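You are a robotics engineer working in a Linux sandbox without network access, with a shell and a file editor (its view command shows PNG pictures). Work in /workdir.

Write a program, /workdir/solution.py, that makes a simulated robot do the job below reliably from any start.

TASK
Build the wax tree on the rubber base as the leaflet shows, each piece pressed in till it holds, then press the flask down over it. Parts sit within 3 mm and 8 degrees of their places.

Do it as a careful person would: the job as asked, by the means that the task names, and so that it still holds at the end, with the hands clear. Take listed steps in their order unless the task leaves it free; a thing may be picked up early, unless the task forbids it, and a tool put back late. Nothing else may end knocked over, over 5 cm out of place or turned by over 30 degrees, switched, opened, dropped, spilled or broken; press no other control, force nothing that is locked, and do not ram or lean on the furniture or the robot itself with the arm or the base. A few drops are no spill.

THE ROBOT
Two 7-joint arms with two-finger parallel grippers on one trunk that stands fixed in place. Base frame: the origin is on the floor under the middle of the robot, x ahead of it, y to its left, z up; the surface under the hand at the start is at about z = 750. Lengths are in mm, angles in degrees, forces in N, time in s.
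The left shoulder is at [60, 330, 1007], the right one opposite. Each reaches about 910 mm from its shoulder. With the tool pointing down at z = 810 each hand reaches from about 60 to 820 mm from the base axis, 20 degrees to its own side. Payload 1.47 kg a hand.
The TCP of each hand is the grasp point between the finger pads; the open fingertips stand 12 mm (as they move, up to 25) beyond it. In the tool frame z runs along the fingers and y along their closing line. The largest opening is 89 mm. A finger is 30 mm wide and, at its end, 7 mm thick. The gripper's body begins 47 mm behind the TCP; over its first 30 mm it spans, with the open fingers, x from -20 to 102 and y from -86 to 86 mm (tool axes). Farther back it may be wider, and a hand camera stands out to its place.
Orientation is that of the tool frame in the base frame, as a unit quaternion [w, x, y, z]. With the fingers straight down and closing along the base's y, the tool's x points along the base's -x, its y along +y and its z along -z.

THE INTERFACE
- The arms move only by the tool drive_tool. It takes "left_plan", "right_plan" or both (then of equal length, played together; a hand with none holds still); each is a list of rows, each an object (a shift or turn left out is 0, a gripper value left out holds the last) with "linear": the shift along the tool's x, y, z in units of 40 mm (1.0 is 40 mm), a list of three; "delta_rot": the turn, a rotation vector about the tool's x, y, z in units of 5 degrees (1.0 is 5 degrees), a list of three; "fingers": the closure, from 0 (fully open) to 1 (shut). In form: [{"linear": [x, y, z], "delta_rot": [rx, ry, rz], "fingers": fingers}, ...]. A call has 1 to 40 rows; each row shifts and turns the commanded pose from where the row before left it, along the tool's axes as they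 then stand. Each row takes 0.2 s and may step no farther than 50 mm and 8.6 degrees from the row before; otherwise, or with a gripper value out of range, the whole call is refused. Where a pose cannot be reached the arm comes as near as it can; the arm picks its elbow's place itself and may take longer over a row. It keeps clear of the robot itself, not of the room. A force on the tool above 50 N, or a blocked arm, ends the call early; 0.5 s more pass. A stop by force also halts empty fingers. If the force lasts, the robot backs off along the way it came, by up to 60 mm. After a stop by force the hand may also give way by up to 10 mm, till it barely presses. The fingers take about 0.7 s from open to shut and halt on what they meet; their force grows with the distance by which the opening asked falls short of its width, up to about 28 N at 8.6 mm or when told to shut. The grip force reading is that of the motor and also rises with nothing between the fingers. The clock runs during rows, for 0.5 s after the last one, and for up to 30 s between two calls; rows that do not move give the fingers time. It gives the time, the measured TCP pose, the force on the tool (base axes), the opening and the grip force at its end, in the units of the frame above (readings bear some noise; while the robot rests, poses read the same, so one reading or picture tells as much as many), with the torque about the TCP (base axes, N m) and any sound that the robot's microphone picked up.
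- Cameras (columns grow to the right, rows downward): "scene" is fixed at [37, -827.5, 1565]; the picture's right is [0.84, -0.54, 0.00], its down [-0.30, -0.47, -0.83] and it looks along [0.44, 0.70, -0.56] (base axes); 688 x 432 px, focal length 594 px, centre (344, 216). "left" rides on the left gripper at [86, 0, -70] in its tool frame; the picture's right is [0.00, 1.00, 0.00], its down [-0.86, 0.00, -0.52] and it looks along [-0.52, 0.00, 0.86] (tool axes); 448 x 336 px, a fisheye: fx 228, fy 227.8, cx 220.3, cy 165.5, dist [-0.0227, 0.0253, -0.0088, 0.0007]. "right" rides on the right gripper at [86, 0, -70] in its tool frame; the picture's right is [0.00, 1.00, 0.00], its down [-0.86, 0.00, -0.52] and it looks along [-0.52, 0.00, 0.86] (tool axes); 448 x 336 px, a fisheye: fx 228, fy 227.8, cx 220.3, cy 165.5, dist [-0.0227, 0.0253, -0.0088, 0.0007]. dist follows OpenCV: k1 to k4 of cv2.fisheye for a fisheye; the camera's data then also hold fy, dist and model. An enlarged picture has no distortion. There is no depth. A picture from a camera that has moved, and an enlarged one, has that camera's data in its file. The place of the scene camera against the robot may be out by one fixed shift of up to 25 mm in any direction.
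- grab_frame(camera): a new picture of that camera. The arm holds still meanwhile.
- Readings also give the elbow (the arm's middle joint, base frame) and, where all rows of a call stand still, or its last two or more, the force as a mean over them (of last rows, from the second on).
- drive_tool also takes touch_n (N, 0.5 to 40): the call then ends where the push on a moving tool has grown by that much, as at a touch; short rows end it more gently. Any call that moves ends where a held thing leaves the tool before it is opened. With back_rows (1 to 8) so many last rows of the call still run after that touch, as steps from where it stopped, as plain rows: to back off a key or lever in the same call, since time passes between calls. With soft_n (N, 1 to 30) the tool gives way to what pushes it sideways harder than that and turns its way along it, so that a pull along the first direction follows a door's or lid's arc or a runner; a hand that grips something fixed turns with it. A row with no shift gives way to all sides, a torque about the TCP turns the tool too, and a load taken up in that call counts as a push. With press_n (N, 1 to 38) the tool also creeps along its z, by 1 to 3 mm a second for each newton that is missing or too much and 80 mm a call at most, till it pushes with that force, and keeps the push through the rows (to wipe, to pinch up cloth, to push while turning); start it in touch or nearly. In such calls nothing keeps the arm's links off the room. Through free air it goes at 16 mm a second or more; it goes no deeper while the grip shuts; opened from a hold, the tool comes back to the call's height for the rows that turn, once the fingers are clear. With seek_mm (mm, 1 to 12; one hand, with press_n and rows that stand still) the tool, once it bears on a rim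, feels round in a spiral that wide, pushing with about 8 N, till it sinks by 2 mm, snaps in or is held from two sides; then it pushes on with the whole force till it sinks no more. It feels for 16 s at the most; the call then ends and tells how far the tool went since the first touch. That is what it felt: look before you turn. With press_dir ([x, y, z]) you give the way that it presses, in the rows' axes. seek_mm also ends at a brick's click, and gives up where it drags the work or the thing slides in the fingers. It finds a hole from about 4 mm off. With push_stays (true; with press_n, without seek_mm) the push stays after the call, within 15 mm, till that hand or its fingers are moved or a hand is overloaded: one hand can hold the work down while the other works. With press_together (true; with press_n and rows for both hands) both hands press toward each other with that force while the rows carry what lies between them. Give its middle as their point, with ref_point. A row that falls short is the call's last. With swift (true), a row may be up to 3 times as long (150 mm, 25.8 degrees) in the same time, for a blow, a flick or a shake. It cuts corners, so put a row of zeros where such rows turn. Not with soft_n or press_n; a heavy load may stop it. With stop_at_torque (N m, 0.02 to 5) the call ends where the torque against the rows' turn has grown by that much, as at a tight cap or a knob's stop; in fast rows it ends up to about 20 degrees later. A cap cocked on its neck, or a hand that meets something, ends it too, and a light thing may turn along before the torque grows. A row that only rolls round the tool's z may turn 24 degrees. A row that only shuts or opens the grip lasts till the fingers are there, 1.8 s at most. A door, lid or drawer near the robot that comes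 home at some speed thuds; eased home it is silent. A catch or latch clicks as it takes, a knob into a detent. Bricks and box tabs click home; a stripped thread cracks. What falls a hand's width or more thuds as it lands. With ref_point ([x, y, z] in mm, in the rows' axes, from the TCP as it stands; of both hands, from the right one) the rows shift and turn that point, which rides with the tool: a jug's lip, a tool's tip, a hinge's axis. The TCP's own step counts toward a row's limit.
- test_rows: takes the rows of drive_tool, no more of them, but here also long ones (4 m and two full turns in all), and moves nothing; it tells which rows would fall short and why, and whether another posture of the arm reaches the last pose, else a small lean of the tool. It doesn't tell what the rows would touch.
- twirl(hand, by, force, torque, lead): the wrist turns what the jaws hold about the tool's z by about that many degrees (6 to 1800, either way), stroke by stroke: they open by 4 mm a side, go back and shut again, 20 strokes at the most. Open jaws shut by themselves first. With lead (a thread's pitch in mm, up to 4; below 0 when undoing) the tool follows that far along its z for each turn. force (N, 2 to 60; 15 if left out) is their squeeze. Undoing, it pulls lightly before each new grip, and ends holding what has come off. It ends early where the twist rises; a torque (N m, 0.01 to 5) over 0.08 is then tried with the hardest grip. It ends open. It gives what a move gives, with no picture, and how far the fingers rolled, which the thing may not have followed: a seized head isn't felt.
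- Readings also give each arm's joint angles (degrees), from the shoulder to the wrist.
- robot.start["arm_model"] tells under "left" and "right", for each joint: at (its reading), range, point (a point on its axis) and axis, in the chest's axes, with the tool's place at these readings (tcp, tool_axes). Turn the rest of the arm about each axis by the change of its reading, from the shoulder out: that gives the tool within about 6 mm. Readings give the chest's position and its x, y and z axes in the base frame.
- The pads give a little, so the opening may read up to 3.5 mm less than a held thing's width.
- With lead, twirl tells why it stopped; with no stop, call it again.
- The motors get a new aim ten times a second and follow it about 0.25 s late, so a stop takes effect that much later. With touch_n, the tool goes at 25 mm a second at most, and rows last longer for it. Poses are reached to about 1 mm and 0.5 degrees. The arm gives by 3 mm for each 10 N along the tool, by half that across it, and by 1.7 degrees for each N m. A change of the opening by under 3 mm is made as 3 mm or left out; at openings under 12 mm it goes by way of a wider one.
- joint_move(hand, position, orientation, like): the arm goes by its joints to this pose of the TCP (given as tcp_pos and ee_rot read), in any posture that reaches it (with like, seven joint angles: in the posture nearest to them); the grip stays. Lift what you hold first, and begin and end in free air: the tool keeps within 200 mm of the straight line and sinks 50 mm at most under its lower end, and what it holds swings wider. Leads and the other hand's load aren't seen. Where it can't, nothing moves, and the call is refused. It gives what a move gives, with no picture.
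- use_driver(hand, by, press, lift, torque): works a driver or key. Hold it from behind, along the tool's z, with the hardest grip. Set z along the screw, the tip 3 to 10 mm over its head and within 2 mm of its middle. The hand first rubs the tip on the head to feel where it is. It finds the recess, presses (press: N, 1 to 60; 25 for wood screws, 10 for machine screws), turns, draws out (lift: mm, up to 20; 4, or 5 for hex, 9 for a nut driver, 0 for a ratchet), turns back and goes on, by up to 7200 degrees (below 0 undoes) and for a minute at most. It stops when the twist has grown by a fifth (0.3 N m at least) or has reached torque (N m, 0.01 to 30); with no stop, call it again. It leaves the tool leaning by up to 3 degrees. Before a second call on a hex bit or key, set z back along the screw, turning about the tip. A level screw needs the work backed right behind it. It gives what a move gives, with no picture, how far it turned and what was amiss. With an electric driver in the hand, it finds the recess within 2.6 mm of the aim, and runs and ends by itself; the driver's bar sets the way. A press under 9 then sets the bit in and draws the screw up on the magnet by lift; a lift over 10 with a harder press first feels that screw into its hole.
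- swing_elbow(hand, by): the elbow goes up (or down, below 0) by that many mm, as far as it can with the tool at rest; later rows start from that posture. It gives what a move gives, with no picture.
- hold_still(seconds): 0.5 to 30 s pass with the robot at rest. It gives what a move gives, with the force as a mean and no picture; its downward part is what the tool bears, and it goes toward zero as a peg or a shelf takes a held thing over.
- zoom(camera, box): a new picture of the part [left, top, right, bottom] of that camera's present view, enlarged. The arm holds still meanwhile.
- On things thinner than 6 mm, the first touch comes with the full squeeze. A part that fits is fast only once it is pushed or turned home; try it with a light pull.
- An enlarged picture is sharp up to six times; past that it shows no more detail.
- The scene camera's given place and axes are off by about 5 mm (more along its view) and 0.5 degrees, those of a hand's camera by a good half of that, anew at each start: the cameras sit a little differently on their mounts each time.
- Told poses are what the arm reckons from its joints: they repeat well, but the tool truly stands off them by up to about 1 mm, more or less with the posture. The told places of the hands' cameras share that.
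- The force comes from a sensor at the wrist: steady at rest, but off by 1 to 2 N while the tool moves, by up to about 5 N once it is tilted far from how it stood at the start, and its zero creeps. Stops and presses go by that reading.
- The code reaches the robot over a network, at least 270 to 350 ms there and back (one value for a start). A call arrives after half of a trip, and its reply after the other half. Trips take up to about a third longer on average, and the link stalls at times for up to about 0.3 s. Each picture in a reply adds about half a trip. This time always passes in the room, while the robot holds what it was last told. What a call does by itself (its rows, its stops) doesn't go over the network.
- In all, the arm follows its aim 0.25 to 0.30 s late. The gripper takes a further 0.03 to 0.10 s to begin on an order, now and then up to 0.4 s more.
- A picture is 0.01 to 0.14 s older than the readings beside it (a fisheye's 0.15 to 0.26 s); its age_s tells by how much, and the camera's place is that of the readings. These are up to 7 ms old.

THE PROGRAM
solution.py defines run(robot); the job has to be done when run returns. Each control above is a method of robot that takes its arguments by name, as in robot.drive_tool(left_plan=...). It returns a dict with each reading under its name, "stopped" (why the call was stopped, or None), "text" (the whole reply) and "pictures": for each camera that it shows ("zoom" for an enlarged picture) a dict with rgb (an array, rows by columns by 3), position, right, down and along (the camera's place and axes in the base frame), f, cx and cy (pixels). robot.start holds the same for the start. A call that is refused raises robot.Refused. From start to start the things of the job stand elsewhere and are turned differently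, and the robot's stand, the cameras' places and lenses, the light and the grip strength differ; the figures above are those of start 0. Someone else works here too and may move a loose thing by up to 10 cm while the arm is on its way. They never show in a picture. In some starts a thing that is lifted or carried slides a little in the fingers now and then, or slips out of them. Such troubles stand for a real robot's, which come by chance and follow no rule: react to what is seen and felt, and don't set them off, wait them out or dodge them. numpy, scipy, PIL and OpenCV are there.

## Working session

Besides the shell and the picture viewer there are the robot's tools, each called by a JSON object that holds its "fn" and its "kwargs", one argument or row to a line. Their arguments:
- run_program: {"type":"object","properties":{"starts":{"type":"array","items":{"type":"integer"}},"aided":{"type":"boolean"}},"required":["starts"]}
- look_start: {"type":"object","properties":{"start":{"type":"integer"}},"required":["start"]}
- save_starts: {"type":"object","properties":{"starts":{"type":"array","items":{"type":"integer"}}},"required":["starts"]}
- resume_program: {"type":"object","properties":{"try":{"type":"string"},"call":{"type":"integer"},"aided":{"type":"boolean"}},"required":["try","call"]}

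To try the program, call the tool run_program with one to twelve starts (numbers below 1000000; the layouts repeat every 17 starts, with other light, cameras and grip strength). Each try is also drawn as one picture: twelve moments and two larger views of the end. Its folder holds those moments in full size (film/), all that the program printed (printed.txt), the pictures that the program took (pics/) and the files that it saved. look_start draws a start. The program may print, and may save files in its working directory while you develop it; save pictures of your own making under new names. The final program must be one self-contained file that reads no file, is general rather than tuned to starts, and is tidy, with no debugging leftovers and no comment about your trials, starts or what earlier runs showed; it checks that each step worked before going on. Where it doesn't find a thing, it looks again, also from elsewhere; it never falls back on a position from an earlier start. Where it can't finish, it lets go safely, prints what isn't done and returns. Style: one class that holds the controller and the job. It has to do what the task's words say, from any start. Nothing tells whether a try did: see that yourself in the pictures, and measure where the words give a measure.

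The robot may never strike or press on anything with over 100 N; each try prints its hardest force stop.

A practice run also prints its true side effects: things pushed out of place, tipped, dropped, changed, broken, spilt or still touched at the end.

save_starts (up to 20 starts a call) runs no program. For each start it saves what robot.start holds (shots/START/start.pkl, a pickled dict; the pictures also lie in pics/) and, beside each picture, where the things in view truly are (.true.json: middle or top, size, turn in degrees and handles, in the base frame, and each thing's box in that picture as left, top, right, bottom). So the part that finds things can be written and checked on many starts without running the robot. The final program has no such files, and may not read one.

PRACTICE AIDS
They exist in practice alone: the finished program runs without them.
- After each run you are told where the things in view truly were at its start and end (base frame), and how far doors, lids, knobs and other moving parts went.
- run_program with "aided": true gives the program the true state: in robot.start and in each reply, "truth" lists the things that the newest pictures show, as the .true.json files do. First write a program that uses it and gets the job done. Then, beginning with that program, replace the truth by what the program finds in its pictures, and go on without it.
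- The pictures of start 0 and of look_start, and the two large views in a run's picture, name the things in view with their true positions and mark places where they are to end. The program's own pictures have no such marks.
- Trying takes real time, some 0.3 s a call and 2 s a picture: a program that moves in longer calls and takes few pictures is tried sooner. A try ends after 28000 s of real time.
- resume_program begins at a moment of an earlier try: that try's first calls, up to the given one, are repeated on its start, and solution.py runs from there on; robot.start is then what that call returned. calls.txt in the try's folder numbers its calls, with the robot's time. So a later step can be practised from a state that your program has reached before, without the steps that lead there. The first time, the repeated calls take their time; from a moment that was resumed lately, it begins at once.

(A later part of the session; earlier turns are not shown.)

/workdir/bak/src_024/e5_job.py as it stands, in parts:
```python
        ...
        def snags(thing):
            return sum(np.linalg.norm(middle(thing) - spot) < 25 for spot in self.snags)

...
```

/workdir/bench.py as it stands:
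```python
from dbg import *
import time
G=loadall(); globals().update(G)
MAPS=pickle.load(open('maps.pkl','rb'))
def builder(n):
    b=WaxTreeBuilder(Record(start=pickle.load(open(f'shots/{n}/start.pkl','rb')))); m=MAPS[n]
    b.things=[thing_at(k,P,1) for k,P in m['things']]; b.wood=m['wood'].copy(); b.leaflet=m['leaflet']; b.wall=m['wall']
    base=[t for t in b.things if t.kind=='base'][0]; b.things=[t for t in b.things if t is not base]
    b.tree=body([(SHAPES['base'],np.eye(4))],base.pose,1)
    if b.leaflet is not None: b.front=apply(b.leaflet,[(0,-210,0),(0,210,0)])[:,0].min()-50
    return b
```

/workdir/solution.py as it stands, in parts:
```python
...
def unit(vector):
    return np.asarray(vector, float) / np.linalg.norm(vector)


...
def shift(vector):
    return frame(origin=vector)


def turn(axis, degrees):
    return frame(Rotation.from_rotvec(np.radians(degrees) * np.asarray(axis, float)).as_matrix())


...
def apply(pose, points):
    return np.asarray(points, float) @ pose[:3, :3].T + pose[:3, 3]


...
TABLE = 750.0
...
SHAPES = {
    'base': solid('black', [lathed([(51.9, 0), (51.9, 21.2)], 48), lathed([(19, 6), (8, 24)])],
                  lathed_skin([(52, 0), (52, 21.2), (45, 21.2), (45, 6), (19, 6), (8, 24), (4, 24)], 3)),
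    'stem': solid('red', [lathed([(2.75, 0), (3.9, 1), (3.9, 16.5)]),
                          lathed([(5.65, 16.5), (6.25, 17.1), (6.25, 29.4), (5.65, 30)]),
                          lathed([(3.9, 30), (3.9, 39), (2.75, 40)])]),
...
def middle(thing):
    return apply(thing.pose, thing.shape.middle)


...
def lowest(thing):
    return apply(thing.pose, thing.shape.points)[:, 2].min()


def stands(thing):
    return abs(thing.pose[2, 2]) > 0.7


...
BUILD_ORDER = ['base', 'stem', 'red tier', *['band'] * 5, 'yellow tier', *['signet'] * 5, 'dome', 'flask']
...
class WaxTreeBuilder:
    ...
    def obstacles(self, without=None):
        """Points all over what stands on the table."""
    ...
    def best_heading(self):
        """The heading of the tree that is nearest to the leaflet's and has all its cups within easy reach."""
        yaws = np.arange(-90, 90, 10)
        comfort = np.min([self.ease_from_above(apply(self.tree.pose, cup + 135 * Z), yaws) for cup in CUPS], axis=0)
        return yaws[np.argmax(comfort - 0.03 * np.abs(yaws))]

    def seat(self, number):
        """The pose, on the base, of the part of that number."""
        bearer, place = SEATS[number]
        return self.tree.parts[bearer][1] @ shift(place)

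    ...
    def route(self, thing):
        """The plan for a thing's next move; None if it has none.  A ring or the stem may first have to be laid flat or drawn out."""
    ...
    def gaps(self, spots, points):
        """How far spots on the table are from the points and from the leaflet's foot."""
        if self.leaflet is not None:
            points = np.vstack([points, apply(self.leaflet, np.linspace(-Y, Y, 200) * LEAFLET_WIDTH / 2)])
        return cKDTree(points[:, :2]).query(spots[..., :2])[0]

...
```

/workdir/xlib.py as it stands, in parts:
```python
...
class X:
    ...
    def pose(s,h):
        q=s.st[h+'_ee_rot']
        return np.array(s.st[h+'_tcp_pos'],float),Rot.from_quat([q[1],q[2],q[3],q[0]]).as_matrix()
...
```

```bash
cd /workdir && cat src/d_grasp.py && cat src/e3_plan.py
```

```text
# ---------------------------------------------------------------- grasps

RINGS = ('band', 'signet', 'dome')
# The thickness by which a standing ring is held, and the heights on it that the fingertips may have.
FACES = {'band': (5.4, (21, 24, 27)), 'signet': (9.9, (25, 28)), 'dome': (12.0, (24, 27))}
# A lying ring may lean to one side, and slips under a fingertip that is farther than this from the table.
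LOW_SIDES = {'signet': 0.7, 'dome': 1.4}
# How far the hand leans back when it works with its fingers' corners.
LEANS = (45, 55, 64)
# The height at which the fingertips pass just over a board.
PUSHING_HEIGHT = TABLE + BOARD_HEIGHT + 2


def lowest(thing):
    return apply(thing.pose, thing.shape.points)[:, 2].min()


def stands(thing):
    return abs(thing.pose[2, 2]) > 0.7


def on_edge(ring):
    return abs(ring.pose[2, 0]) < 0.5


def leans(ring):
    return abs(ring.pose[2, 2]) > 0.3


def release_opening(width):
    return max(width + 4, LEAST_OPENING)


def room_merit(room):
    return 3 * np.sqrt(np.clip(room, 0, 4))


def grasp_record(tool, spot, width, merit, spare=7.0, rests=False):
    """A grasp: the fingers come with so much to spare, and rest on what the thing lies on or not."""
    return Record(tool=tool, spot=spot, width=width, opening=max(width + spare, LEAST_OPENING), merit=merit, rests=rests)


def low_grasps(thing, height, width, rolls, pitches, offsets, spare=7.0):
    """Grasps of a lying thing at a height on its axis, with the fingertips beside it on the table.

    At no roll the camera is over the thing's upper end; a pitch above zero takes the camera down.
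    """
    found, spot = [], apply(thing.pose, height * Z)
    rise = spot[2] - lowest(thing)
    for roll, pitch, across in itertools.product(rolls, pitches, offsets):
        forward = apply(turn(Z, roll), unit(thing.pose[:3, 2] * [1, 1, 0]))
        sine, cosine = np.sin(np.radians(pitch)), np.cos(np.radians(pitch))
        gap = FINGER_HALF_WIDTH * abs(sine) - across * sine
        if gap < min(rise - 0.8, LOW_SIDES.get(thing.kind, rise)):
            tool = grip_pose(spot, np.cross(forward, Z), -cosine * Z - sine * forward, width, (rise - gap) / cosine, across)
            merit = min(rise - gap, 3) - 0.015 * across ** 2 - 0.04 * abs(wrapped(roll, 180)) - 0.03 * abs(pitch)
            found.append(grasp_record(tool, spot, width, merit, spare, rests=True))
    return found


def top_grasps(thing, width, heights, yaws, pitches, offsets=(0,), spare=5.0):
    """Grasps of a standing thing from above, with the fingertips at one of these heights on it."""
    found = []
    for yaw, height, pitch, across in itertools.product(yaws, heights, pitches, offsets):
        axes = thing.pose @ shift((height + 6) * Z) @ turn(Z, yaw) @ turn(Y, pitch)
        tool = grip_pose(axes[:3, 3], axes[:3, 1], -axes[:3, 2], width, 6, across)
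        merit = 5 - 0.1 * abs(pitch) - 0.2 * (height - heights[0]) - 0.03 * across ** 2
        found.append(grasp_record(tool, axes[:3, 3], width, merit, spare))
    return found


def flask_grasps(thing, slants):
    """Grasps of the flask's wall at either end, one finger inside and one outside; a slant is a pitch, a depth and an offset."""
    found = []
    for end, yaw in itertools.product(thing.pose @ FLASK_ENDS, range(0, 360, 15)):
        place = end @ turn(Z, yaw) @ shift((FLASK_RADIUS - 1.8, 0, 10))
        for side, sign, (pitch, depth, across) in itertools.product((1, -1), (1, -1), slants):
            tool = grip_pose(place[:3, 3], side * place[:3, 0], (place @ turn(X, sign * pitch))[:3, 2], 4, depth, -side * sign * across)
            found.append(grasp_record(tool, place[:3, 3], 4, 4 - 0.1 * pitch + 2 * max(place[2, 0], abs(place[2, 2])), spare=16))
    return found


def grasps(thing):
    """The ways to take a thing so that it can be set upright."""
    if thing.kind == 'flask':
        return flask_grasps(thing, [(0, 12, 0), (15, 12, 0)])
    if thing.kind in RINGS:
        if stands(thing):
            return top_grasps(thing, *FACES[thing.kind], (90, -90), (0, -15, 15, 30), (0, -4, 4, -8, 8))
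        rolls = (0, -45, 45) if thing.kind == 'band' else (0, -12, 12, -24, 24)
        return low_grasps(thing, RING_CENTRE, 2 * RING_RADIUS, rolls, (0, 3, 6, 12), (0, -4, 4, -7, 7, 10))
    if stands(thing):
        return top_grasps(thing, 12.7, (19, 22) if thing.kind == 'stem' else (22, 27), range(0, 360, 12), (0, 15, 30), spare=10)
    if thing.kind == 'stem':
        return low_grasps(thing, 25, 12.6, (0,), (24, 28, 32, 35), (5, 7, 9, 11))
    return low_grasps(thing, 30, 12.6, (0,), (10, 20, 30), (0, 5, 9))


def rough_grasps(thing):
    """More ways to take a thing, good enough to move it to a better place."""
    if thing.kind == 'flask':
        return flask_grasps(thing, [(30, 4, 4.6), (45, 5.7, 10.3)])
    if stands(thing) and thing.kind in RINGS:
        return top_grasps(thing, 20, (20,), (0, 180), (0, 15, 30, 45), (0, -6, 6))
    if stands(thing):
        return top_grasps(thing, 12.7, (22,) if thing.kind == 'stem' else (27,), range(0, 360, 10), (-12, -24, 40, 50), spare=10)
    pitches, offsets = (0, 15, 28, -12, -24, -36), (0, -6, 6, -9, 9, -11)
    if thing.kind in RINGS:
        return low_grasps(thing, RING_CENTRE, 2 * RING_RADIUS, range(0, 360, 45 if thing.kind == 'band' else 15), pitches, offsets)
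    return low_grasps(thing, 23 if thing.kind == 'stem' else 30, 12.6, (0, 180, -15, 15, 165, 195), pitches, offsets, spare=12)


def end_grasps(thing):
    """Grasps of the lying stem from end to end, to get it out of a tight place."""
    if stands(thing) or thing.kind != 'stem':
        return []
    return low_grasps(thing, 20, 40, (90, -90), (0, 15, 28, -15, -30), (0, -6, 6, -10, 10))


def on_corner(opening, lean):
    """The tool pose that leans back by so much, camera up and pointing along -x, with its fingers' lower corners at the origin."""
    return turn(Y, 180 + lean) @ shift((FINGER_HALF_WIDTH, 0, -fingertip(opening)))


def corner_grasps(thing):
    """Grasps of a lying ring between the fingers' corners, which reach far out and into tight places."""
    if stands(thing) or thing.kind not in RINGS:
        return []
    spot, width = apply(thing.pose, RING_CENTRE * Z), 2 * RING_RADIUS
    return [grasp_record(shift([*spot[:2], lowest(thing) + 1]) @ turn(Z, yaw) @ shift((36 - lean) / 6 * X) @ on_corner(width, lean),
                         spot, width, -0.05 * lean - abs(wrapped(yaw - heading(thing.pose[:3, 2]), 180)) / 20, rests=True)
            for lean in LEANS for yaw in heading(thing.pose[:3, 2]) + np.arange(0, 360, 10)]


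def rim_grasps(pose):
    """Tool poses that have the rim of the base at that pose between the fingers' corners, with the hand low and clear of the tree."""
    return np.array([pose @ turn(Z, yaw) @ shift((47, 0, 10)) @ turn(Z, side) @ shift(3 * X) @ on_corner(8, 62)
                     for yaw in range(0, 360, 6) for side in (90, -90)])


def hooks(thing, way):
    """Tool poses that have one finger's corner in a ring's bore, or behind the lying stem's top, to draw it along a way.

    The other finger is beside the thing, clear of a ring's peg.
    """
    spot, yaws = apply(thing.pose, RING_CENTRE * Z), range(0, 360, 10)
    if thing.kind == 'stem':
        spot, yaws = spot + 5 * Z - 4 * unit(way), heading(way) + np.array([0, -10, 10, -20, 20])
    return np.array([shift(spot) @ turn(Z, yaw) @ shift(side * (LEAST_OPENING + FINGER_THICKNESS) / 2 * Y) @ on_corner(LEAST_OPENING, lean)
                     for lean, yaw, side in itertools.product(LEANS, yaws, (1, -1)) if side * turn(Z, yaw)[:, 1] @ thing.pose[:, 2] > -0.5])


def pushers(ring, way):
    """Tool poses that have the fingertips, flat side toward a way, at the top of a ring that stands on its edge or leans."""
    place = shift([*apply(ring.pose, RING_CENTRE * Z)[:2], PUSHING_HEIGHT]) @ turn(Z, heading(way))
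    return np.array([place @ turn(Z, yaw) @ turn(Y, 180 + pitch) @ shift(-fingertip(LEAST_OPENING) * Z)
                     for yaw in (90, -90) for pitch in (0, 25, -25)])



    # ------------------------------------------------------------ planning

    def plan(self, thing, goals, choose=grasps):
        """The best hand and grasp to take a thing from where it lies to one of the goal poses; None if there is none."""
        ways = choose(thing)
        if not (ways and len(goals)):
            return None
        tools = np.array([way.tool for way in ways])
        others, own = self.obstacles(without=thing), apply(thing.pose, thing.shape.skin)
        stages = [shift(rise * Z) @ tools @ shift(-back * Z) for back, rise in ((0, 0), (15, 0), (35, 0), (45, 40))]
        room = self.swept_room(stages, ways[0].opening, np.vstack([others, own]))
        usable = np.flatnonzero((room > LEAST_ROOM) & (clearance(tools, ways[0].width + 2, own) > 0))
        options, snags = [], self.snags_at(middle(thing))
        for hand in self.hands if len(usable) else []:
            taking, comfort = self.working_postures(hand, tools[usable])
            merit = np.array([ways[index].merit for index in usable]) + room_merit(room[usable])
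            merit += self.random.uniform(0, min(1.5 * snags, 4), len(merit))
            option = self.placing(hand, thing.kind, inverse(thing.pose) @ tools[usable], ways[0].width, goals, others, merit, comfort)
            if option:
                options.append(Record(**vars(option), grasp=ways[usable[option.index]], choose=choose, taking=taking[option.index]))
        return max(options, key=lambda option: option.merit + 1.5 * option.hand.side + self.random.uniform(0, 4 * snags), default=None)

    def snags_at(self, spot):
        """How often something has failed at a spot; the more often, the more the next plan is left to chance."""
        return sum(np.linalg.norm(spot - other) < 25 for other in self.snags)

    def placing(self, hand, kind, holds, width, goals, points, merit=(0,), comfort=(90,)):
        """The best of the ways to bring a part, with the tool at one of these holds on it, to one of the goals."""
        hold, goal = (index.ravel() for index in np.indices((len(holds), len(goals))))
        places = goals[goal] @ holds[hold]
        fitting = (places[:, 2, 2] < 0.05) & (places[:, 2, 0] > -0.55) & (np.take(comfort, hold) >= LEAST_EASE)
        hold, goal, places = hold[fitting], goal[fitting], places[fitting]
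        if not len(places):
            return None
        room = self.swept_room([places, shift(12 * Z) @ places, places @ shift(-15 * Z)], release_opening(width), points)
        merit = np.take(merit, hold) + room_merit(room)
        ranked = np.flatnonzero(room > LEAST_ROOM)
        ranked = ranked[np.argsort(-merit[ranked], kind='stable')]
        for batch in (ranked[first:first + 120] for first in range(0, len(ranked), 120)):
            joints, easy = self.working_postures(hand, places[batch], 170 if kind == 'flask' else 70)
            easy = np.minimum(easy, np.take(comfort, hold[batch]))
            total = np.where(easy >= LEAST_EASE, merit[batch] + 0.3 * np.minimum(easy, 15), -np.inf)
            if np.isfinite(total.max()):
                best = batch[total.argmax()]
                return Record(hand=hand, index=hold[best], goal=goals[goal[best]], putting=joints[total.argmax()], merit=total.max())
        return None

    def swept_room(self, stages, opening, points):
        """The least room that each tool pose has over the stages of its way."""
        least = np.full(len(stages[0]), np.inf)
        for tools in stages:
            free = least > 0
            if free.any():
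                least[free] = np.minimum(least[free], self.room(tools[free], opening, points))
        return least

    def working_postures(self, hand, tools, rise=70):
        """Postures for these poses, and their ease there and a little higher up; less if the wrist flips on the way down."""
        joints, comfort = postures(hand.arm, tools, self.wall)
        higher, reached = solve_arm(hand.arm, shift(rise * Z) @ tools, joints, 12)
        highest, in_reach = solve_arm(hand.arm, shift(190 * Z) @ tools, higher, 12)
        flip = np.abs(highest - joints)[:, 4] * in_reach
        return joints, np.min([comfort, np.where(reached, ease(hand.arm, higher, self.wall), -1000), 35 - flip / 2], axis=0)

    def ease_of_taking(self, tools, opening, points):
        """For each tool pose how easily one of the hands gets there; the one farther from the tree is only a makeshift."""
        near = min(self.hands, key=lambda hand: np.linalg.norm(hand.arm.points[0] - self.tree.pose[:3, 3]))
        comfort = np.maximum(self.working_postures(near, tools)[1], np.minimum(self.working_postures(self.other(near), tools)[1], 5))
        return np.minimum(comfort, 10 * self.room(tools, opening, points))

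    def ease_from_above(self, spot, yaws):
        """For each yaw how easily a hand comes down on a spot with its fingers closing along that yaw."""
        pitches = np.array([0, 15, 30] * 2)
        tools = np.array([shift(spot) @ turn(Z, yaw + side) @ turn(Y, pitch) @ turn(Y, 180)
                          for yaw in yaws for side, pitch in zip([90] * 3 + [-90] * 3, pitches)])
        comfort = np.max([self.working_postures(hand, tools)[1] + 2 * hand.side for hand in self.hands], axis=0)
        comfort = np.minimum(comfort, self.room(tools, 20, np.zeros((1, 3)), 30))
        return (np.minimum(comfort, 15).reshape(len(yaws), -1) - 0.1 * pitches).max(axis=1)

    def best_heading(self):
        """The heading of the tree that is nearest to the leaflet's and has all its cups within easy reach."""
        yaws = np.arange(-90, 90, 10)
        comfort = np.min([self.ease_from_above(apply(self.tree.pose, cup + 135 * Z), yaws) for cup in CUPS], axis=0)
        return yaws[np.argmax(comfort - 0.03 * np.abs(yaws))]

    def seat(self, number):
        """The pose, on the base, of the part of that number."""
        bearer, place = SEATS[number]
        return self.tree.parts[bearer][1] @ shift(place)

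    def seats(self, number, period):
        """The poses of a part in the seat of that number, turned by each multiple of the period."""
        return np.array([self.tree.pose @ self.seat(number) @ turn(Z, yaw) for yaw in range(0, 360, period)])

    def rests(self, kind, number, least_room):
        """The poses in which a part may be left loosely in a seat, to be taken again from above with that much room."""
        goals = shift((8 if kind == 'stem' else 2.2) * Z) @ self.seats(number, 15)
        if kind not in RINGS:
            return goals
        ways = top_grasps(thing_at(kind, shift(LOOSE * Z), 0), *FACES[kind], (90,), (0,), (0, -4, 4, -8, 8))
        tools, points = (self.seats(number, 15)[:, None] @ np.array([way.tool for way in ways])).reshape(-1, 4, 4), self.obstacles()
        taking, leaving = (self.room(tools, opening, points).reshape(len(goals), -1)
                           for opening in (ways[0].opening, release_opening(ways[0].width)))
        home = np.where(goals[:, :3, 0] @ goals[0, :3, 0] > 0, 0, len(goals) // 2)
        comfort = self.ease_from_above(goals[0, :3, 3] + 45 * Z, [heading(goal[:3, 0]) for goal in goals])
        return goals[(comfort >= min(comfort.max() - 2, 8)) & np.any((taking > least_room) & (leaving[home] > min(least_room, 1)), axis=1)]

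    def routes(self, thing):
        """The moves that bring a thing on, the best first: their aim, seat, grasps and goal poses."""
        kind, number = thing.kind, len(self.tree.parts)
        if stands(thing):
            homes = self.seats(number, max(thing.shape.period, 15))
            if thing.seat == number:
                yield 'home', number, grasps, homes[[np.argmax(homes[:, :3, 0] @ thing.pose[:3, 0])]]
            yield 'home', number, grasps, homes
        if thing.seat:
            return
        if self.snags_at(middle(thing)) % 3 == 2 and not stands(thing):
            yield 'table', None, rough_grasps, self.free_places(thing)
        spares = [later for later in range(len(SEATS) - 1, number, -1) if SEATS[later][0] == SEATS[number][0] and kind in RINGS]
        seats = [number] * (kind != 'flask') + [later for later in spares if BUILD_ORDER[later] in RINGS]
        for least_room, seat in itertools.product((1.6, LEAST_ROOM) if kind in RINGS else (0,), seats):
            for choose in [grasps] + [rough_grasps] * bool(stands(thing)):
                yield 'seat', seat, choose, self.rests(kind, seat, least_room)
        if not (kind in RINGS and stands(thing)):
            for choose in (grasps, rough_grasps, end_grasps, corner_grasps):
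                yield 'table', None, choose, self.free_places(thing)

    def route(self, thing):
        """The plan for a thing's next move; None if it has none.  A ring or the stem may first have to be laid flat or drawn out."""
        ring, snags, sweep = thing.kind in RINGS, self.snags_at(middle(thing)), None
        fallen = not (thing.seat or stands(thing) and self.on_board(thing)) if ring else thing.kind == 'stem' and not stands(thing)
        if fallen and ring and on_edge(thing):
            sweep = self.plan_topple(thing) if snags % 2 == stands(thing) else None
        elif fallen and ring and snags % 3 == 2:
            sweep = self.plan_drag(thing)
        elif fallen and ring and (leans(thing) or snags % 6 == 3):
            sweep = self.plan_shove(thing)
        if sweep:
            return sweep
        for aim, seat, choose, goals in self.routes(thing):
            plan = self.plan(thing, goals, choose)
            if plan:
                return Record(**vars(plan), aim=aim, seat=seat, places=inverse(self.tree.pose) @ np.array([plan.goal, *goals]))
        if fallen:
            return self.plan_topple(thing) if ring and on_edge(thing) else self.plan_drag(thing)
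        return None

    def plan_sweep(self, thing, tools, way, sinking):
        """The best hand and pose to take the fingers along a way, after sinking by so much; None if there is none."""
        stages = [shift(part * way + rise * Z) @ tools for part in np.linspace(0, 1, 5) for rise in (0, 30, 60)]
        room = self.swept_room(stages, LEAST_OPENING, self.obstacles(without=thing))
        tools, room, options = tools[room > 0], room[room > 0], []
        for hand in self.hands if len(tools) else []:
            joints, comfort = self.working_postures(hand, tools)
            comfort = np.minimum(comfort, self.working_postures(hand, shift(way) @ tools)[1])
            merit = room_merit(room) + 0.3 * np.minimum(comfort, 15) + self.random.uniform(0, self.snags_at(middle(thing)), len(tools))
            options += [Record(aim='drag', hand=hand, tool=tools[index], way=way, sinking=sinking, taking=joints[index], merit=merit[index])
                        for index in np.flatnonzero(comfort >= LEAST_EASE)]
        return max(options, key=lambda option: option.merit, default=None)

    def plan_topple(self, ring):
        """A sweep that lays flat a ring that stands on its edge; None if there is none."""
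        way = 40 * unit(ring.pose[:3, 0] * [1, 1, 0])
        for tools in (pushers(ring, way), shift(3 * Z) @ hooks(ring, way)):
            plans = [self.plan_sweep(ring, shift(-side * way / 2) @ tools, side * way, 0) for side in (1, -1)]
            if any(plans):
                return max(filter(None, plans), key=lambda plan: plan.merit)
        return None

    def plan_shove(self, ring):
        """A sweep that pushes a ring off the board's edge on which it may lean; None if there is none."""
        cells = (MAP[board_cells(self.wood)] - middle(ring)) * [1, 1, 0]
        cells = cells[np.linalg.norm(cells, axis=1) < 28]
        if not len(cells):
            return None
        way, centre = -32 * unit(cells.mean(axis=0)), apply(ring.pose, RING_CENTRE * Z)
        end = min(apply(ring.pose, np.outer((2, RING_CENTRE + RING_RADIUS), Z)), key=lambda end: end @ way)
        behind = np.r_[end[:2], PUSHING_HEIGHT] - centre - 0.4 * way
        return (self.plan_sweep(ring, shift(behind * [1, 1, 0] - 0.3 * way) @ pushers(ring, way), way, 1)
                or self.plan_sweep(ring, shift(behind) @ hooks(ring, way), way, 1))

    def plan_drag(self, thing):
        """A sweep that drags a lying ring, or rolls the stem, to where there is more room; None if there is none."""
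        points = self.obstacles(without=thing)
        yaws = heading(thing.pose[:3, 2]) + np.array([90, -90]) if thing.kind == 'stem' else range(0, 360, 15)
        ways = np.array([apply(turn(Z, yaw), length * X) for yaw in yaws for length in (40, 70, 100, 140, 180)])
        paths = apply(thing.pose, RING_CENTRE * Z) + ways[:, None] * np.linspace(0, 1, 25)[:, None]
        gaps = self.gaps(paths, points)
        clear = (gaps.min(axis=1) > min(gaps[0, 0] - 1, 20)) & (paths[:, -1, 0] > min(self.near_edge(), paths[0, 0, 0]))
        ways, ends = ways[clear], paths[clear, -1]
        merit = [np.mean(self.ease_of_taking(shift(end + 20 * Z) @ DOWNWARD, 28, points) > LEAST_EASE)
                 - np.linalg.norm(end[:2] - WORK_SPOT) / 500 - np.linalg.norm(way) / 1000 for way, end in zip(ways, ends)]
        merit = merit + self.random.uniform(0, 0.1 * self.snags_at(middle(thing)), len(ways))
        plans = (self.plan_sweep(thing, hooks(thing, way), way, HOOKING.get(thing.kind, 10)) for way in ways[np.argsort(-merit)])
        return max(itertools.islice(filter(None, plans), 5), key=lambda plan: plan.merit, default=None)

    def plan_tipping(self):
        """The best hand and way to lift the base by its rim and turn it over above a clear spot; None if there is none."""
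        tools, points, options = rim_grasps(self.tree.pose), self.obstacles(), []
        room = np.minimum(self.room(tools, RIM_OPENING, points), self.room(shift(15 * Z) @ tools @ shift(-60 * Z), RIM_OPENING, points))
        tools, room = tools[room > -3], room[room > -3]
        height = max(75 + max(pose[2, 3] + 2 * shape.middle[2] for shape, pose in self.tree.parts), 145)
        spots = np.unique(self.free_places(thing_at('base', self.tree.pose, 1))[:, :3, 3], axis=0)
        for hand, spot in itertools.product(self.hands if len(tools) else [], spots + height * Z):
            joints, comfort = self.working_postures(hand, tools)
            highs = np.array([frame(tool[:3, :3], spot) for tool in tools]) @ turn(Y, 14)
            there, reached = solve_arm(hand.arm, highs, joints)
            rolls, sense = -180 * np.sign(there[:, 6]), np.sign(hand.arm.axes[6] @ hand.arm.tool[:3, 2])
            comfort = np.min([comfort, *(ease(hand.arm, there + part * np.outer(rolls, np.eye(7)[6]), self.wall) for part in (0, 1)),
                              self.room(highs, RIM_OPENING, points, 30) - 15, 45 - np.abs(there - joints).max(axis=1) / 2], axis=0)
            merit = 2 * np.minimum(room, 2) + 0.2 * np.minimum(comfort, 15) + self.random.uniform(0, 3, len(tools))
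            options += [Record(hand=hand, taking=joints[index], merit=merit[index],
                               way=[tools[index], shift((height - 25) * Z) @ tools[index],
                                    *(highs[index] @ turn(Z, part * sense * rolls[index]) for part in (0, 0.5, 1))])
                        for index in np.flatnonzero(reached & (comfort >= LEAST_EASE))]
        return max(options, key=lambda option: option.merit, default=None)

    def near_edge(self):
        """The least x at which the table is sure to bear a thing."""
        return max(MAP[board_cells(self.wood)][:, 0].min(initial=520) + 30, 380)

    def gaps(self, spots, points):
        """How far spots on the table are from the points and from the leaflet's foot."""
        if self.leaflet is not None:
            points = np.vstack([points, apply(self.leaflet, np.linspace(-Y, Y, 200) * LEAFLET_WIDTH / 2)])
        return cKDTree(points[:, :2]).query(spots[..., :2])[0]

    def free_places(self, thing):
        """Poses of a thing as it lies, or of the flask on end, on clear spots of the table where it is easy to take."""
        points = self.obstacles(without=thing)
        spots = np.array([(x, y, TABLE) for x in np.arange(self.near_edge(), min(660, self.front), 20) for y in range(-200, 330, 20)])
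        merit = np.minimum(self.gaps(spots, points), 85) - 0.05 * np.linalg.norm(spots[:, :2] - WORK_SPOT, axis=1)
        merit[np.linalg.norm((spots - middle(thing))[:, :2], axis=1) < 30] -= 25
        poses = FLASK_ENDS if thing.kind == 'flask' else [shift([*-middle(thing)[:2], -lowest(thing)]) @ thing.pose]
        goals = []
        for _ in range(3):
            spot = spots[merit.argmax()]
            merit[np.linalg.norm(spots - spot, axis=1) < 70] = -np.inf
            goals += [shift(spot) @ turn(Z, yaw) @ pose for yaw in range(0, 360, 30) for pose in poses]
        goals = np.array(goals)
        if thing.kind == 'flask' or stands(thing):
            return goals
        grasp = max(grasps(thing), key=lambda grasp: grasp.merit - 5 * grasp.tool[2, 0])
        comfort = self.ease_of_taking(goals @ inverse(thing.pose) @ grasp.tool, grasp.opening, points)
        return goals[comfort >= min(comfort.max(), 10)]
```

```bash
cd /workdir && cp -r src bak/src_066 && cat mk.sh && ./mk.sh && python3 -m py_compile solution.py && wc -l solution.py && grep -n -i -E "harness|debug|open\(|pickle|truth|start [0-9]|trial" solution.py; cat > t_far.py <<'EOF'
from bench import *
import sys
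def one(n):
    b=builder(n); t0=time.time(); hd=b.best_heading(); b.tree.pose=b.tree.pose@turn(Z,hd); out=['S%d'%n]
    rng=np.random.default_rng(n+1000)
    for number,kind in enumerate(BUILD_ORDER[1:],1):
        same=[t for t in b.things if t.kind==kind]
        # the most outlying one, moved outward
        t=max(same,key=lambda t:np.linalg.norm(middle(t)[:2]-[540,60]))
        if number in (1,2,3,8,9,14,15):
            p0=t.pose.copy(); m=middle(t)
            for tries in range(200):
                d=unit((m-[540,60,0])*[1,1,0]); d=apply(turn(Z,rng.uniform(-60,60)),d)*rng.uniform(70,100)
                spot=m+d; spot[2]=TABLE
                if b.gaps(spot,b.obstacles(without=t))>(50 if kind=='flask' else 32) and spot[1]<b.wall-35 and spot[0]>330: break
            else: d=None
            if d is not None:
                t.pose=shift(d)@p0
                t.pose=shift((TABLE-lowest(t))*Z)@t.pose; t.seat=None; b.snags=[]
                s='%s%s%s:'%(kind[:2],'|' if stands(t) else '-',np.int32(spot[:2]))
                for k in range(7):
                    p=b.route(t)
                    if p is None: s+='x'; b.snags.append(middle(t)); 
                    if p is None and s.endswith('xxx'): s+='FAIL'; break
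                    if p is None: continue
                    if p.aim=='drag': s+='D'+p.hand.name[0].upper(); t.pose=shift(p.way)@t.pose; continue
                    s+=p.aim[0]+p.hand.name[0].upper()
                    if p.aim!='table': break
                    t.pose=p.goal
                else: s+='LOOP'
                out.append(s)
        b.things=[u for u in b.things if u is not t]
        if kind!='flask': b.tree.parts.append((SHAPES[kind],b.seat(len(b.tree.parts))))
    return ' '.join(out)+' wall %.0f %.0fs'%(b.wall,time.time()-t0)
if __name__=='__main__':
    for n in [int(a) for a in sys.argv[1:]] or range(17): print(one(n),flush=True)
EOF
cat dbg.py | head -30; (OMP_NUM_THREADS=1 nohup nice -n 19 python3 t_far.py > far_out.txt 2>&1 &) ; sleep 45; cat far_out.txt
```

```text
#!/bin/bash
# ./mk.sh [dev file]  -> solution.py
cd /workdir; cat src/*.py "$@" > solution.py
2088 solution.py
import pickle, numpy as np, cv2
np.set_printoptions(precision=2,suppress=True,linewidth=170)
def load(*names):
    g={}
    exec(''.join(open(f'/workdir/src/{n}.py').read() for n in names),g); return g
def overlay(G,view,placed,k=1):
    im=cv2.resize(view.rgb[:,:,::-1].copy(),None,fx=k,fy=k,interpolation=cv2.INTER_CUBIC)
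    for o in G['outlines'](view,placed):
        if len(o[0]):
            for u,v in G['project'](view,o[0])[0]: cv2.circle(im,(int((u+.5)*k),int((v+.5)*k)),0 if k<2 else 1,(255,255,0),-1)
    return im
def grid(ims,cols,out,w=None):
    if w: ims=[cv2.resize(i,(w,w*i.shape[0]//i.shape[1]),interpolation=cv2.INTER_AREA) for i in ims]
    ims=list(ims)
    while len(ims)%cols: ims.append(ims[0]*0)
    cv2.imwrite(out,np.vstack([np.hstack(ims[i:i+cols]) for i in range(0,len(ims),cols)]))
def survey(n):
    return pickle.load(open(f'/workdir/runs/{9 if n<9 else 10:03d}_start{n}/log.pkl','rb'))
def toview(G,l,bal=(1,1,1)):
    v=G['make_view'](l['pic'],l['pose'],bal); v.tool=l['tool']; return v
import glob,json
def loadall():
    g={}
    exec(''.join(open(f).read() for f in sorted(glob.glob('/workdir/src/*.py'))),g); return g
def truths(n):
    T=[]
    for l in survey(n):
        for t in l['truth']:
            if not any(t['name']==u['name'] and t['centre']==u['centre'] for u in T): T.append(t)
    return T
S0 st-[525 213]:sL re|[706 457]:hL ba|[349  49]:hL ye|[707 290]:hL si-[356 417]:sL do-[443 -97]:sL fl-[ 675 -192]:tLhL wall 584 37s
```

```bash
cd /workdir && cat src/e5_job.py
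```

```text
    # ------------------------------------------------------------ the job

    def still_seated(self, thing):
        """Whether a thing is in the seat where it was left; the tree is sought anew if the last look left doubt."""
        if thing.kind != 'flask':
            if min(thing.match, self.tree.match) > TREE_MATCH:
                return True
            self.search_tree(self.hands)
        for hand in self.hands:
            self.park(self.other(hand))
            if self.overlook(hand, middle(thing), aside=130) and self.sight_thing(hand, thing, 2):
                return True
        return False

    def seen_again(self, thing):
        """A thing of the same kind, freshly seen from close by where the map has this one; None if there is none."""
        kind, spot, known = thing.kind, middle(thing), self.things
        for hand in self.hands[::1 if spot[1] > -80 else -1]:
            self.park(self.other(hand))
            if self.overlook(hand, spot, aside=130 * (kind == 'flask')):
                for size in (420,) if kind == 'flask' else (190, 420):
                    self.refresh(self.look(hand, spot, size), flask=kind == 'flask')
                    seen = [other for other in self.things if other.kind == kind and not any(other is old for old in known)]
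                    if seen:
                        return min(seen, key=lambda other: np.linalg.norm(middle(other) - spot))
                break
        return None

    def locate(self, kind):
        """The handiest loose thing of that kind; None, and it is taken off the map, if it isn't where the map has it."""
        thing = min((thing for thing in self.things if thing.kind == kind),
                    key=lambda thing: (not thing.seat, self.snags_at(middle(thing)), np.linalg.norm(middle(thing)[:2] - WORK_SPOT)))
        found = (thing if self.still_seated(thing) else None) if thing.seat else self.seen_again(thing)
        if not found:
            self.things = [other for other in self.things if other is not thing]
            self.snags.append(middle(thing))
        return found

    def carry(self, hand, plan):
        """Lifts the load and brings it to a goal of the plan; tells whether it got there."""
        for attempt in range(4):
            if not self.lift(hand):
                return False
            if self.tree.match <= TREE_MATCH and plan.aim != 'table' and not self.search_tree([self.other(hand), hand]):
                return False
            self.park(self.other(hand))
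            load, goals = hand.load, self.tree.pose @ plan.places
            way = self.placing(hand, load.kind, inverse(load.sure_grip)[None], load.width, goals, self.obstacles())
            if not way and np.abs(difference(load.first_grip, load.grip)).max() > 5:
                return False
            goal, joints = (way.goal, way.putting) if way else (goals[0], plan.putting)
            if plan.aim == 'table':
                return self.set_down(hand, goal, joints)
            if self.insert(hand, plan.seat, goal, joints, tree_seen=attempt > 0):
                return True
        self.lift(hand)
        return False

    def move(self, thing, plan):
        """Carries out one move of a thing; tells whether that went as planned."""
        hand, number = plan.hand, len(self.tree.parts)
        if plan.aim == 'drag':
            return self.drag(thing, plan)
        if not self.pick(thing, plan):
            return False
        sits_well = angle_between(thing.pose[:3, 2], Z) < 3 and not self.snags_at(middle(thing)) % 2
        in_seat = thing.seat == number and (self.snapped or sits_well)
        if not (in_seat and self.twist(hand, self.tree.pose @ plan.places[0]) or self.snapped or self.carry(hand, plan)):
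            return False
        return plan.aim == 'table' or self.leave_in_seat(hand, plan)

    def leave_in_seat(self, hand, plan):
        """Lets go of the load in its seat, pressed home if that is the aim; tells whether it stays as planned."""
        kind, seat = hand.load.kind, self.seat(plan.seat)
        part = thing_at(kind, upright(hand.pose @ hand.load.grip, apply(self.tree.pose @ seat, LOOSE * Z)), 1)
        part.seat, part.parts = plan.seat, [(sunk(part.shape, DEPTHS[kind] * ('tier' not in kind)), np.eye(4))]
        if plan.aim == 'home' and kind != 'flask':
            self.press(hand, plan.seat)
        self.release(hand)
        self.things.append(part)
        for attempt in range(3 * (kind == 'flask')):
            if not self.snapped and (not attempt or self.sight_thing(hand, part, 2)):
                self.press_flask(hand, part)
        there = any(self.sight_thing(hand, part, doubt) for doubt in (1, 4))
        if not (self.snapped and plan.aim == 'home'):
            return there and plan.aim == 'seat'
        self.things.pop()
        yaw = heading(part.pose[:3, 0]) - heading(self.tree.pose[:3, 0])
        self.tree.parts.append((part.parts[0][0], upright(turn(Z, wrapped(yaw, part.shape.period)), seat[:3, 3])))
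        return True

    def start_tree(self, base):
        self.things = [thing for thing in self.things if thing is not base]
        self.tree = body([(SHAPES['base'], np.eye(4))], shift([*base.pose[:2, 3], TABLE]), 1)
        self.tree.pose, self.tree.match = self.tree.pose @ turn(Z, self.best_heading()), base.match

    def mapped(self, kind):
        return any(thing.kind == kind for thing in self.things)

    def add_part(self):
        """Puts the next part in its place; tells whether it is home.  One that is missed again and again may have fallen into the base."""
        left, kind, snags, misses, self.snapped = len(self.wanted()), self.wanted()[0], len(self.snags), 0, False
        for _ in range(ATTEMPTS):
            if len(self.snags) > snags + 1 or not self.mapped(kind):
                snags = len(self.snags)
                self.survey()
            thing = self.mapped(kind) and self.locate(kind)
            misses += not thing
            if thing and kind == 'base':
                self.start_tree(thing)
            elif thing:
                plan = self.route(thing)
                if not (plan and self.move(thing, plan)):
                    self.snags.append(middle(thing))
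                    if plan:
                        self.recover(plan.hand)
            elif misses > MISSES:
                break
            elif misses % 3 == 0 and kind not in ('base', 'flask'):
                self.tip_out()
            if len(self.wanted()) < left:
                self.things = [thing for thing in self.things if thing.kind in self.wanted()]
                return True
        return False

    def build(self):
        """Does the job as far as it can be done, and leaves the hands empty and clear.  A step that breaks off is begun anew."""
        self.raise_elbow(self.hands[0])
        for _ in range(RESTARTS):
            try:
                while self.wanted() and self.add_part():
                    pass
                break
            except Exception as error:
                print('A step broke off:', repr(error))
                for hand in self.hands:
                    self.recover(hand)
        for hand in self.hands:
            self.park(hand)
        if self.wanted():
            print('Not done; still to be put in:', ', '.join(self.wanted()))
        else:
            print('The tree is built and the flask is pressed down over it.')


def run(robot):
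    WaxTreeBuilder(robot).build()
```

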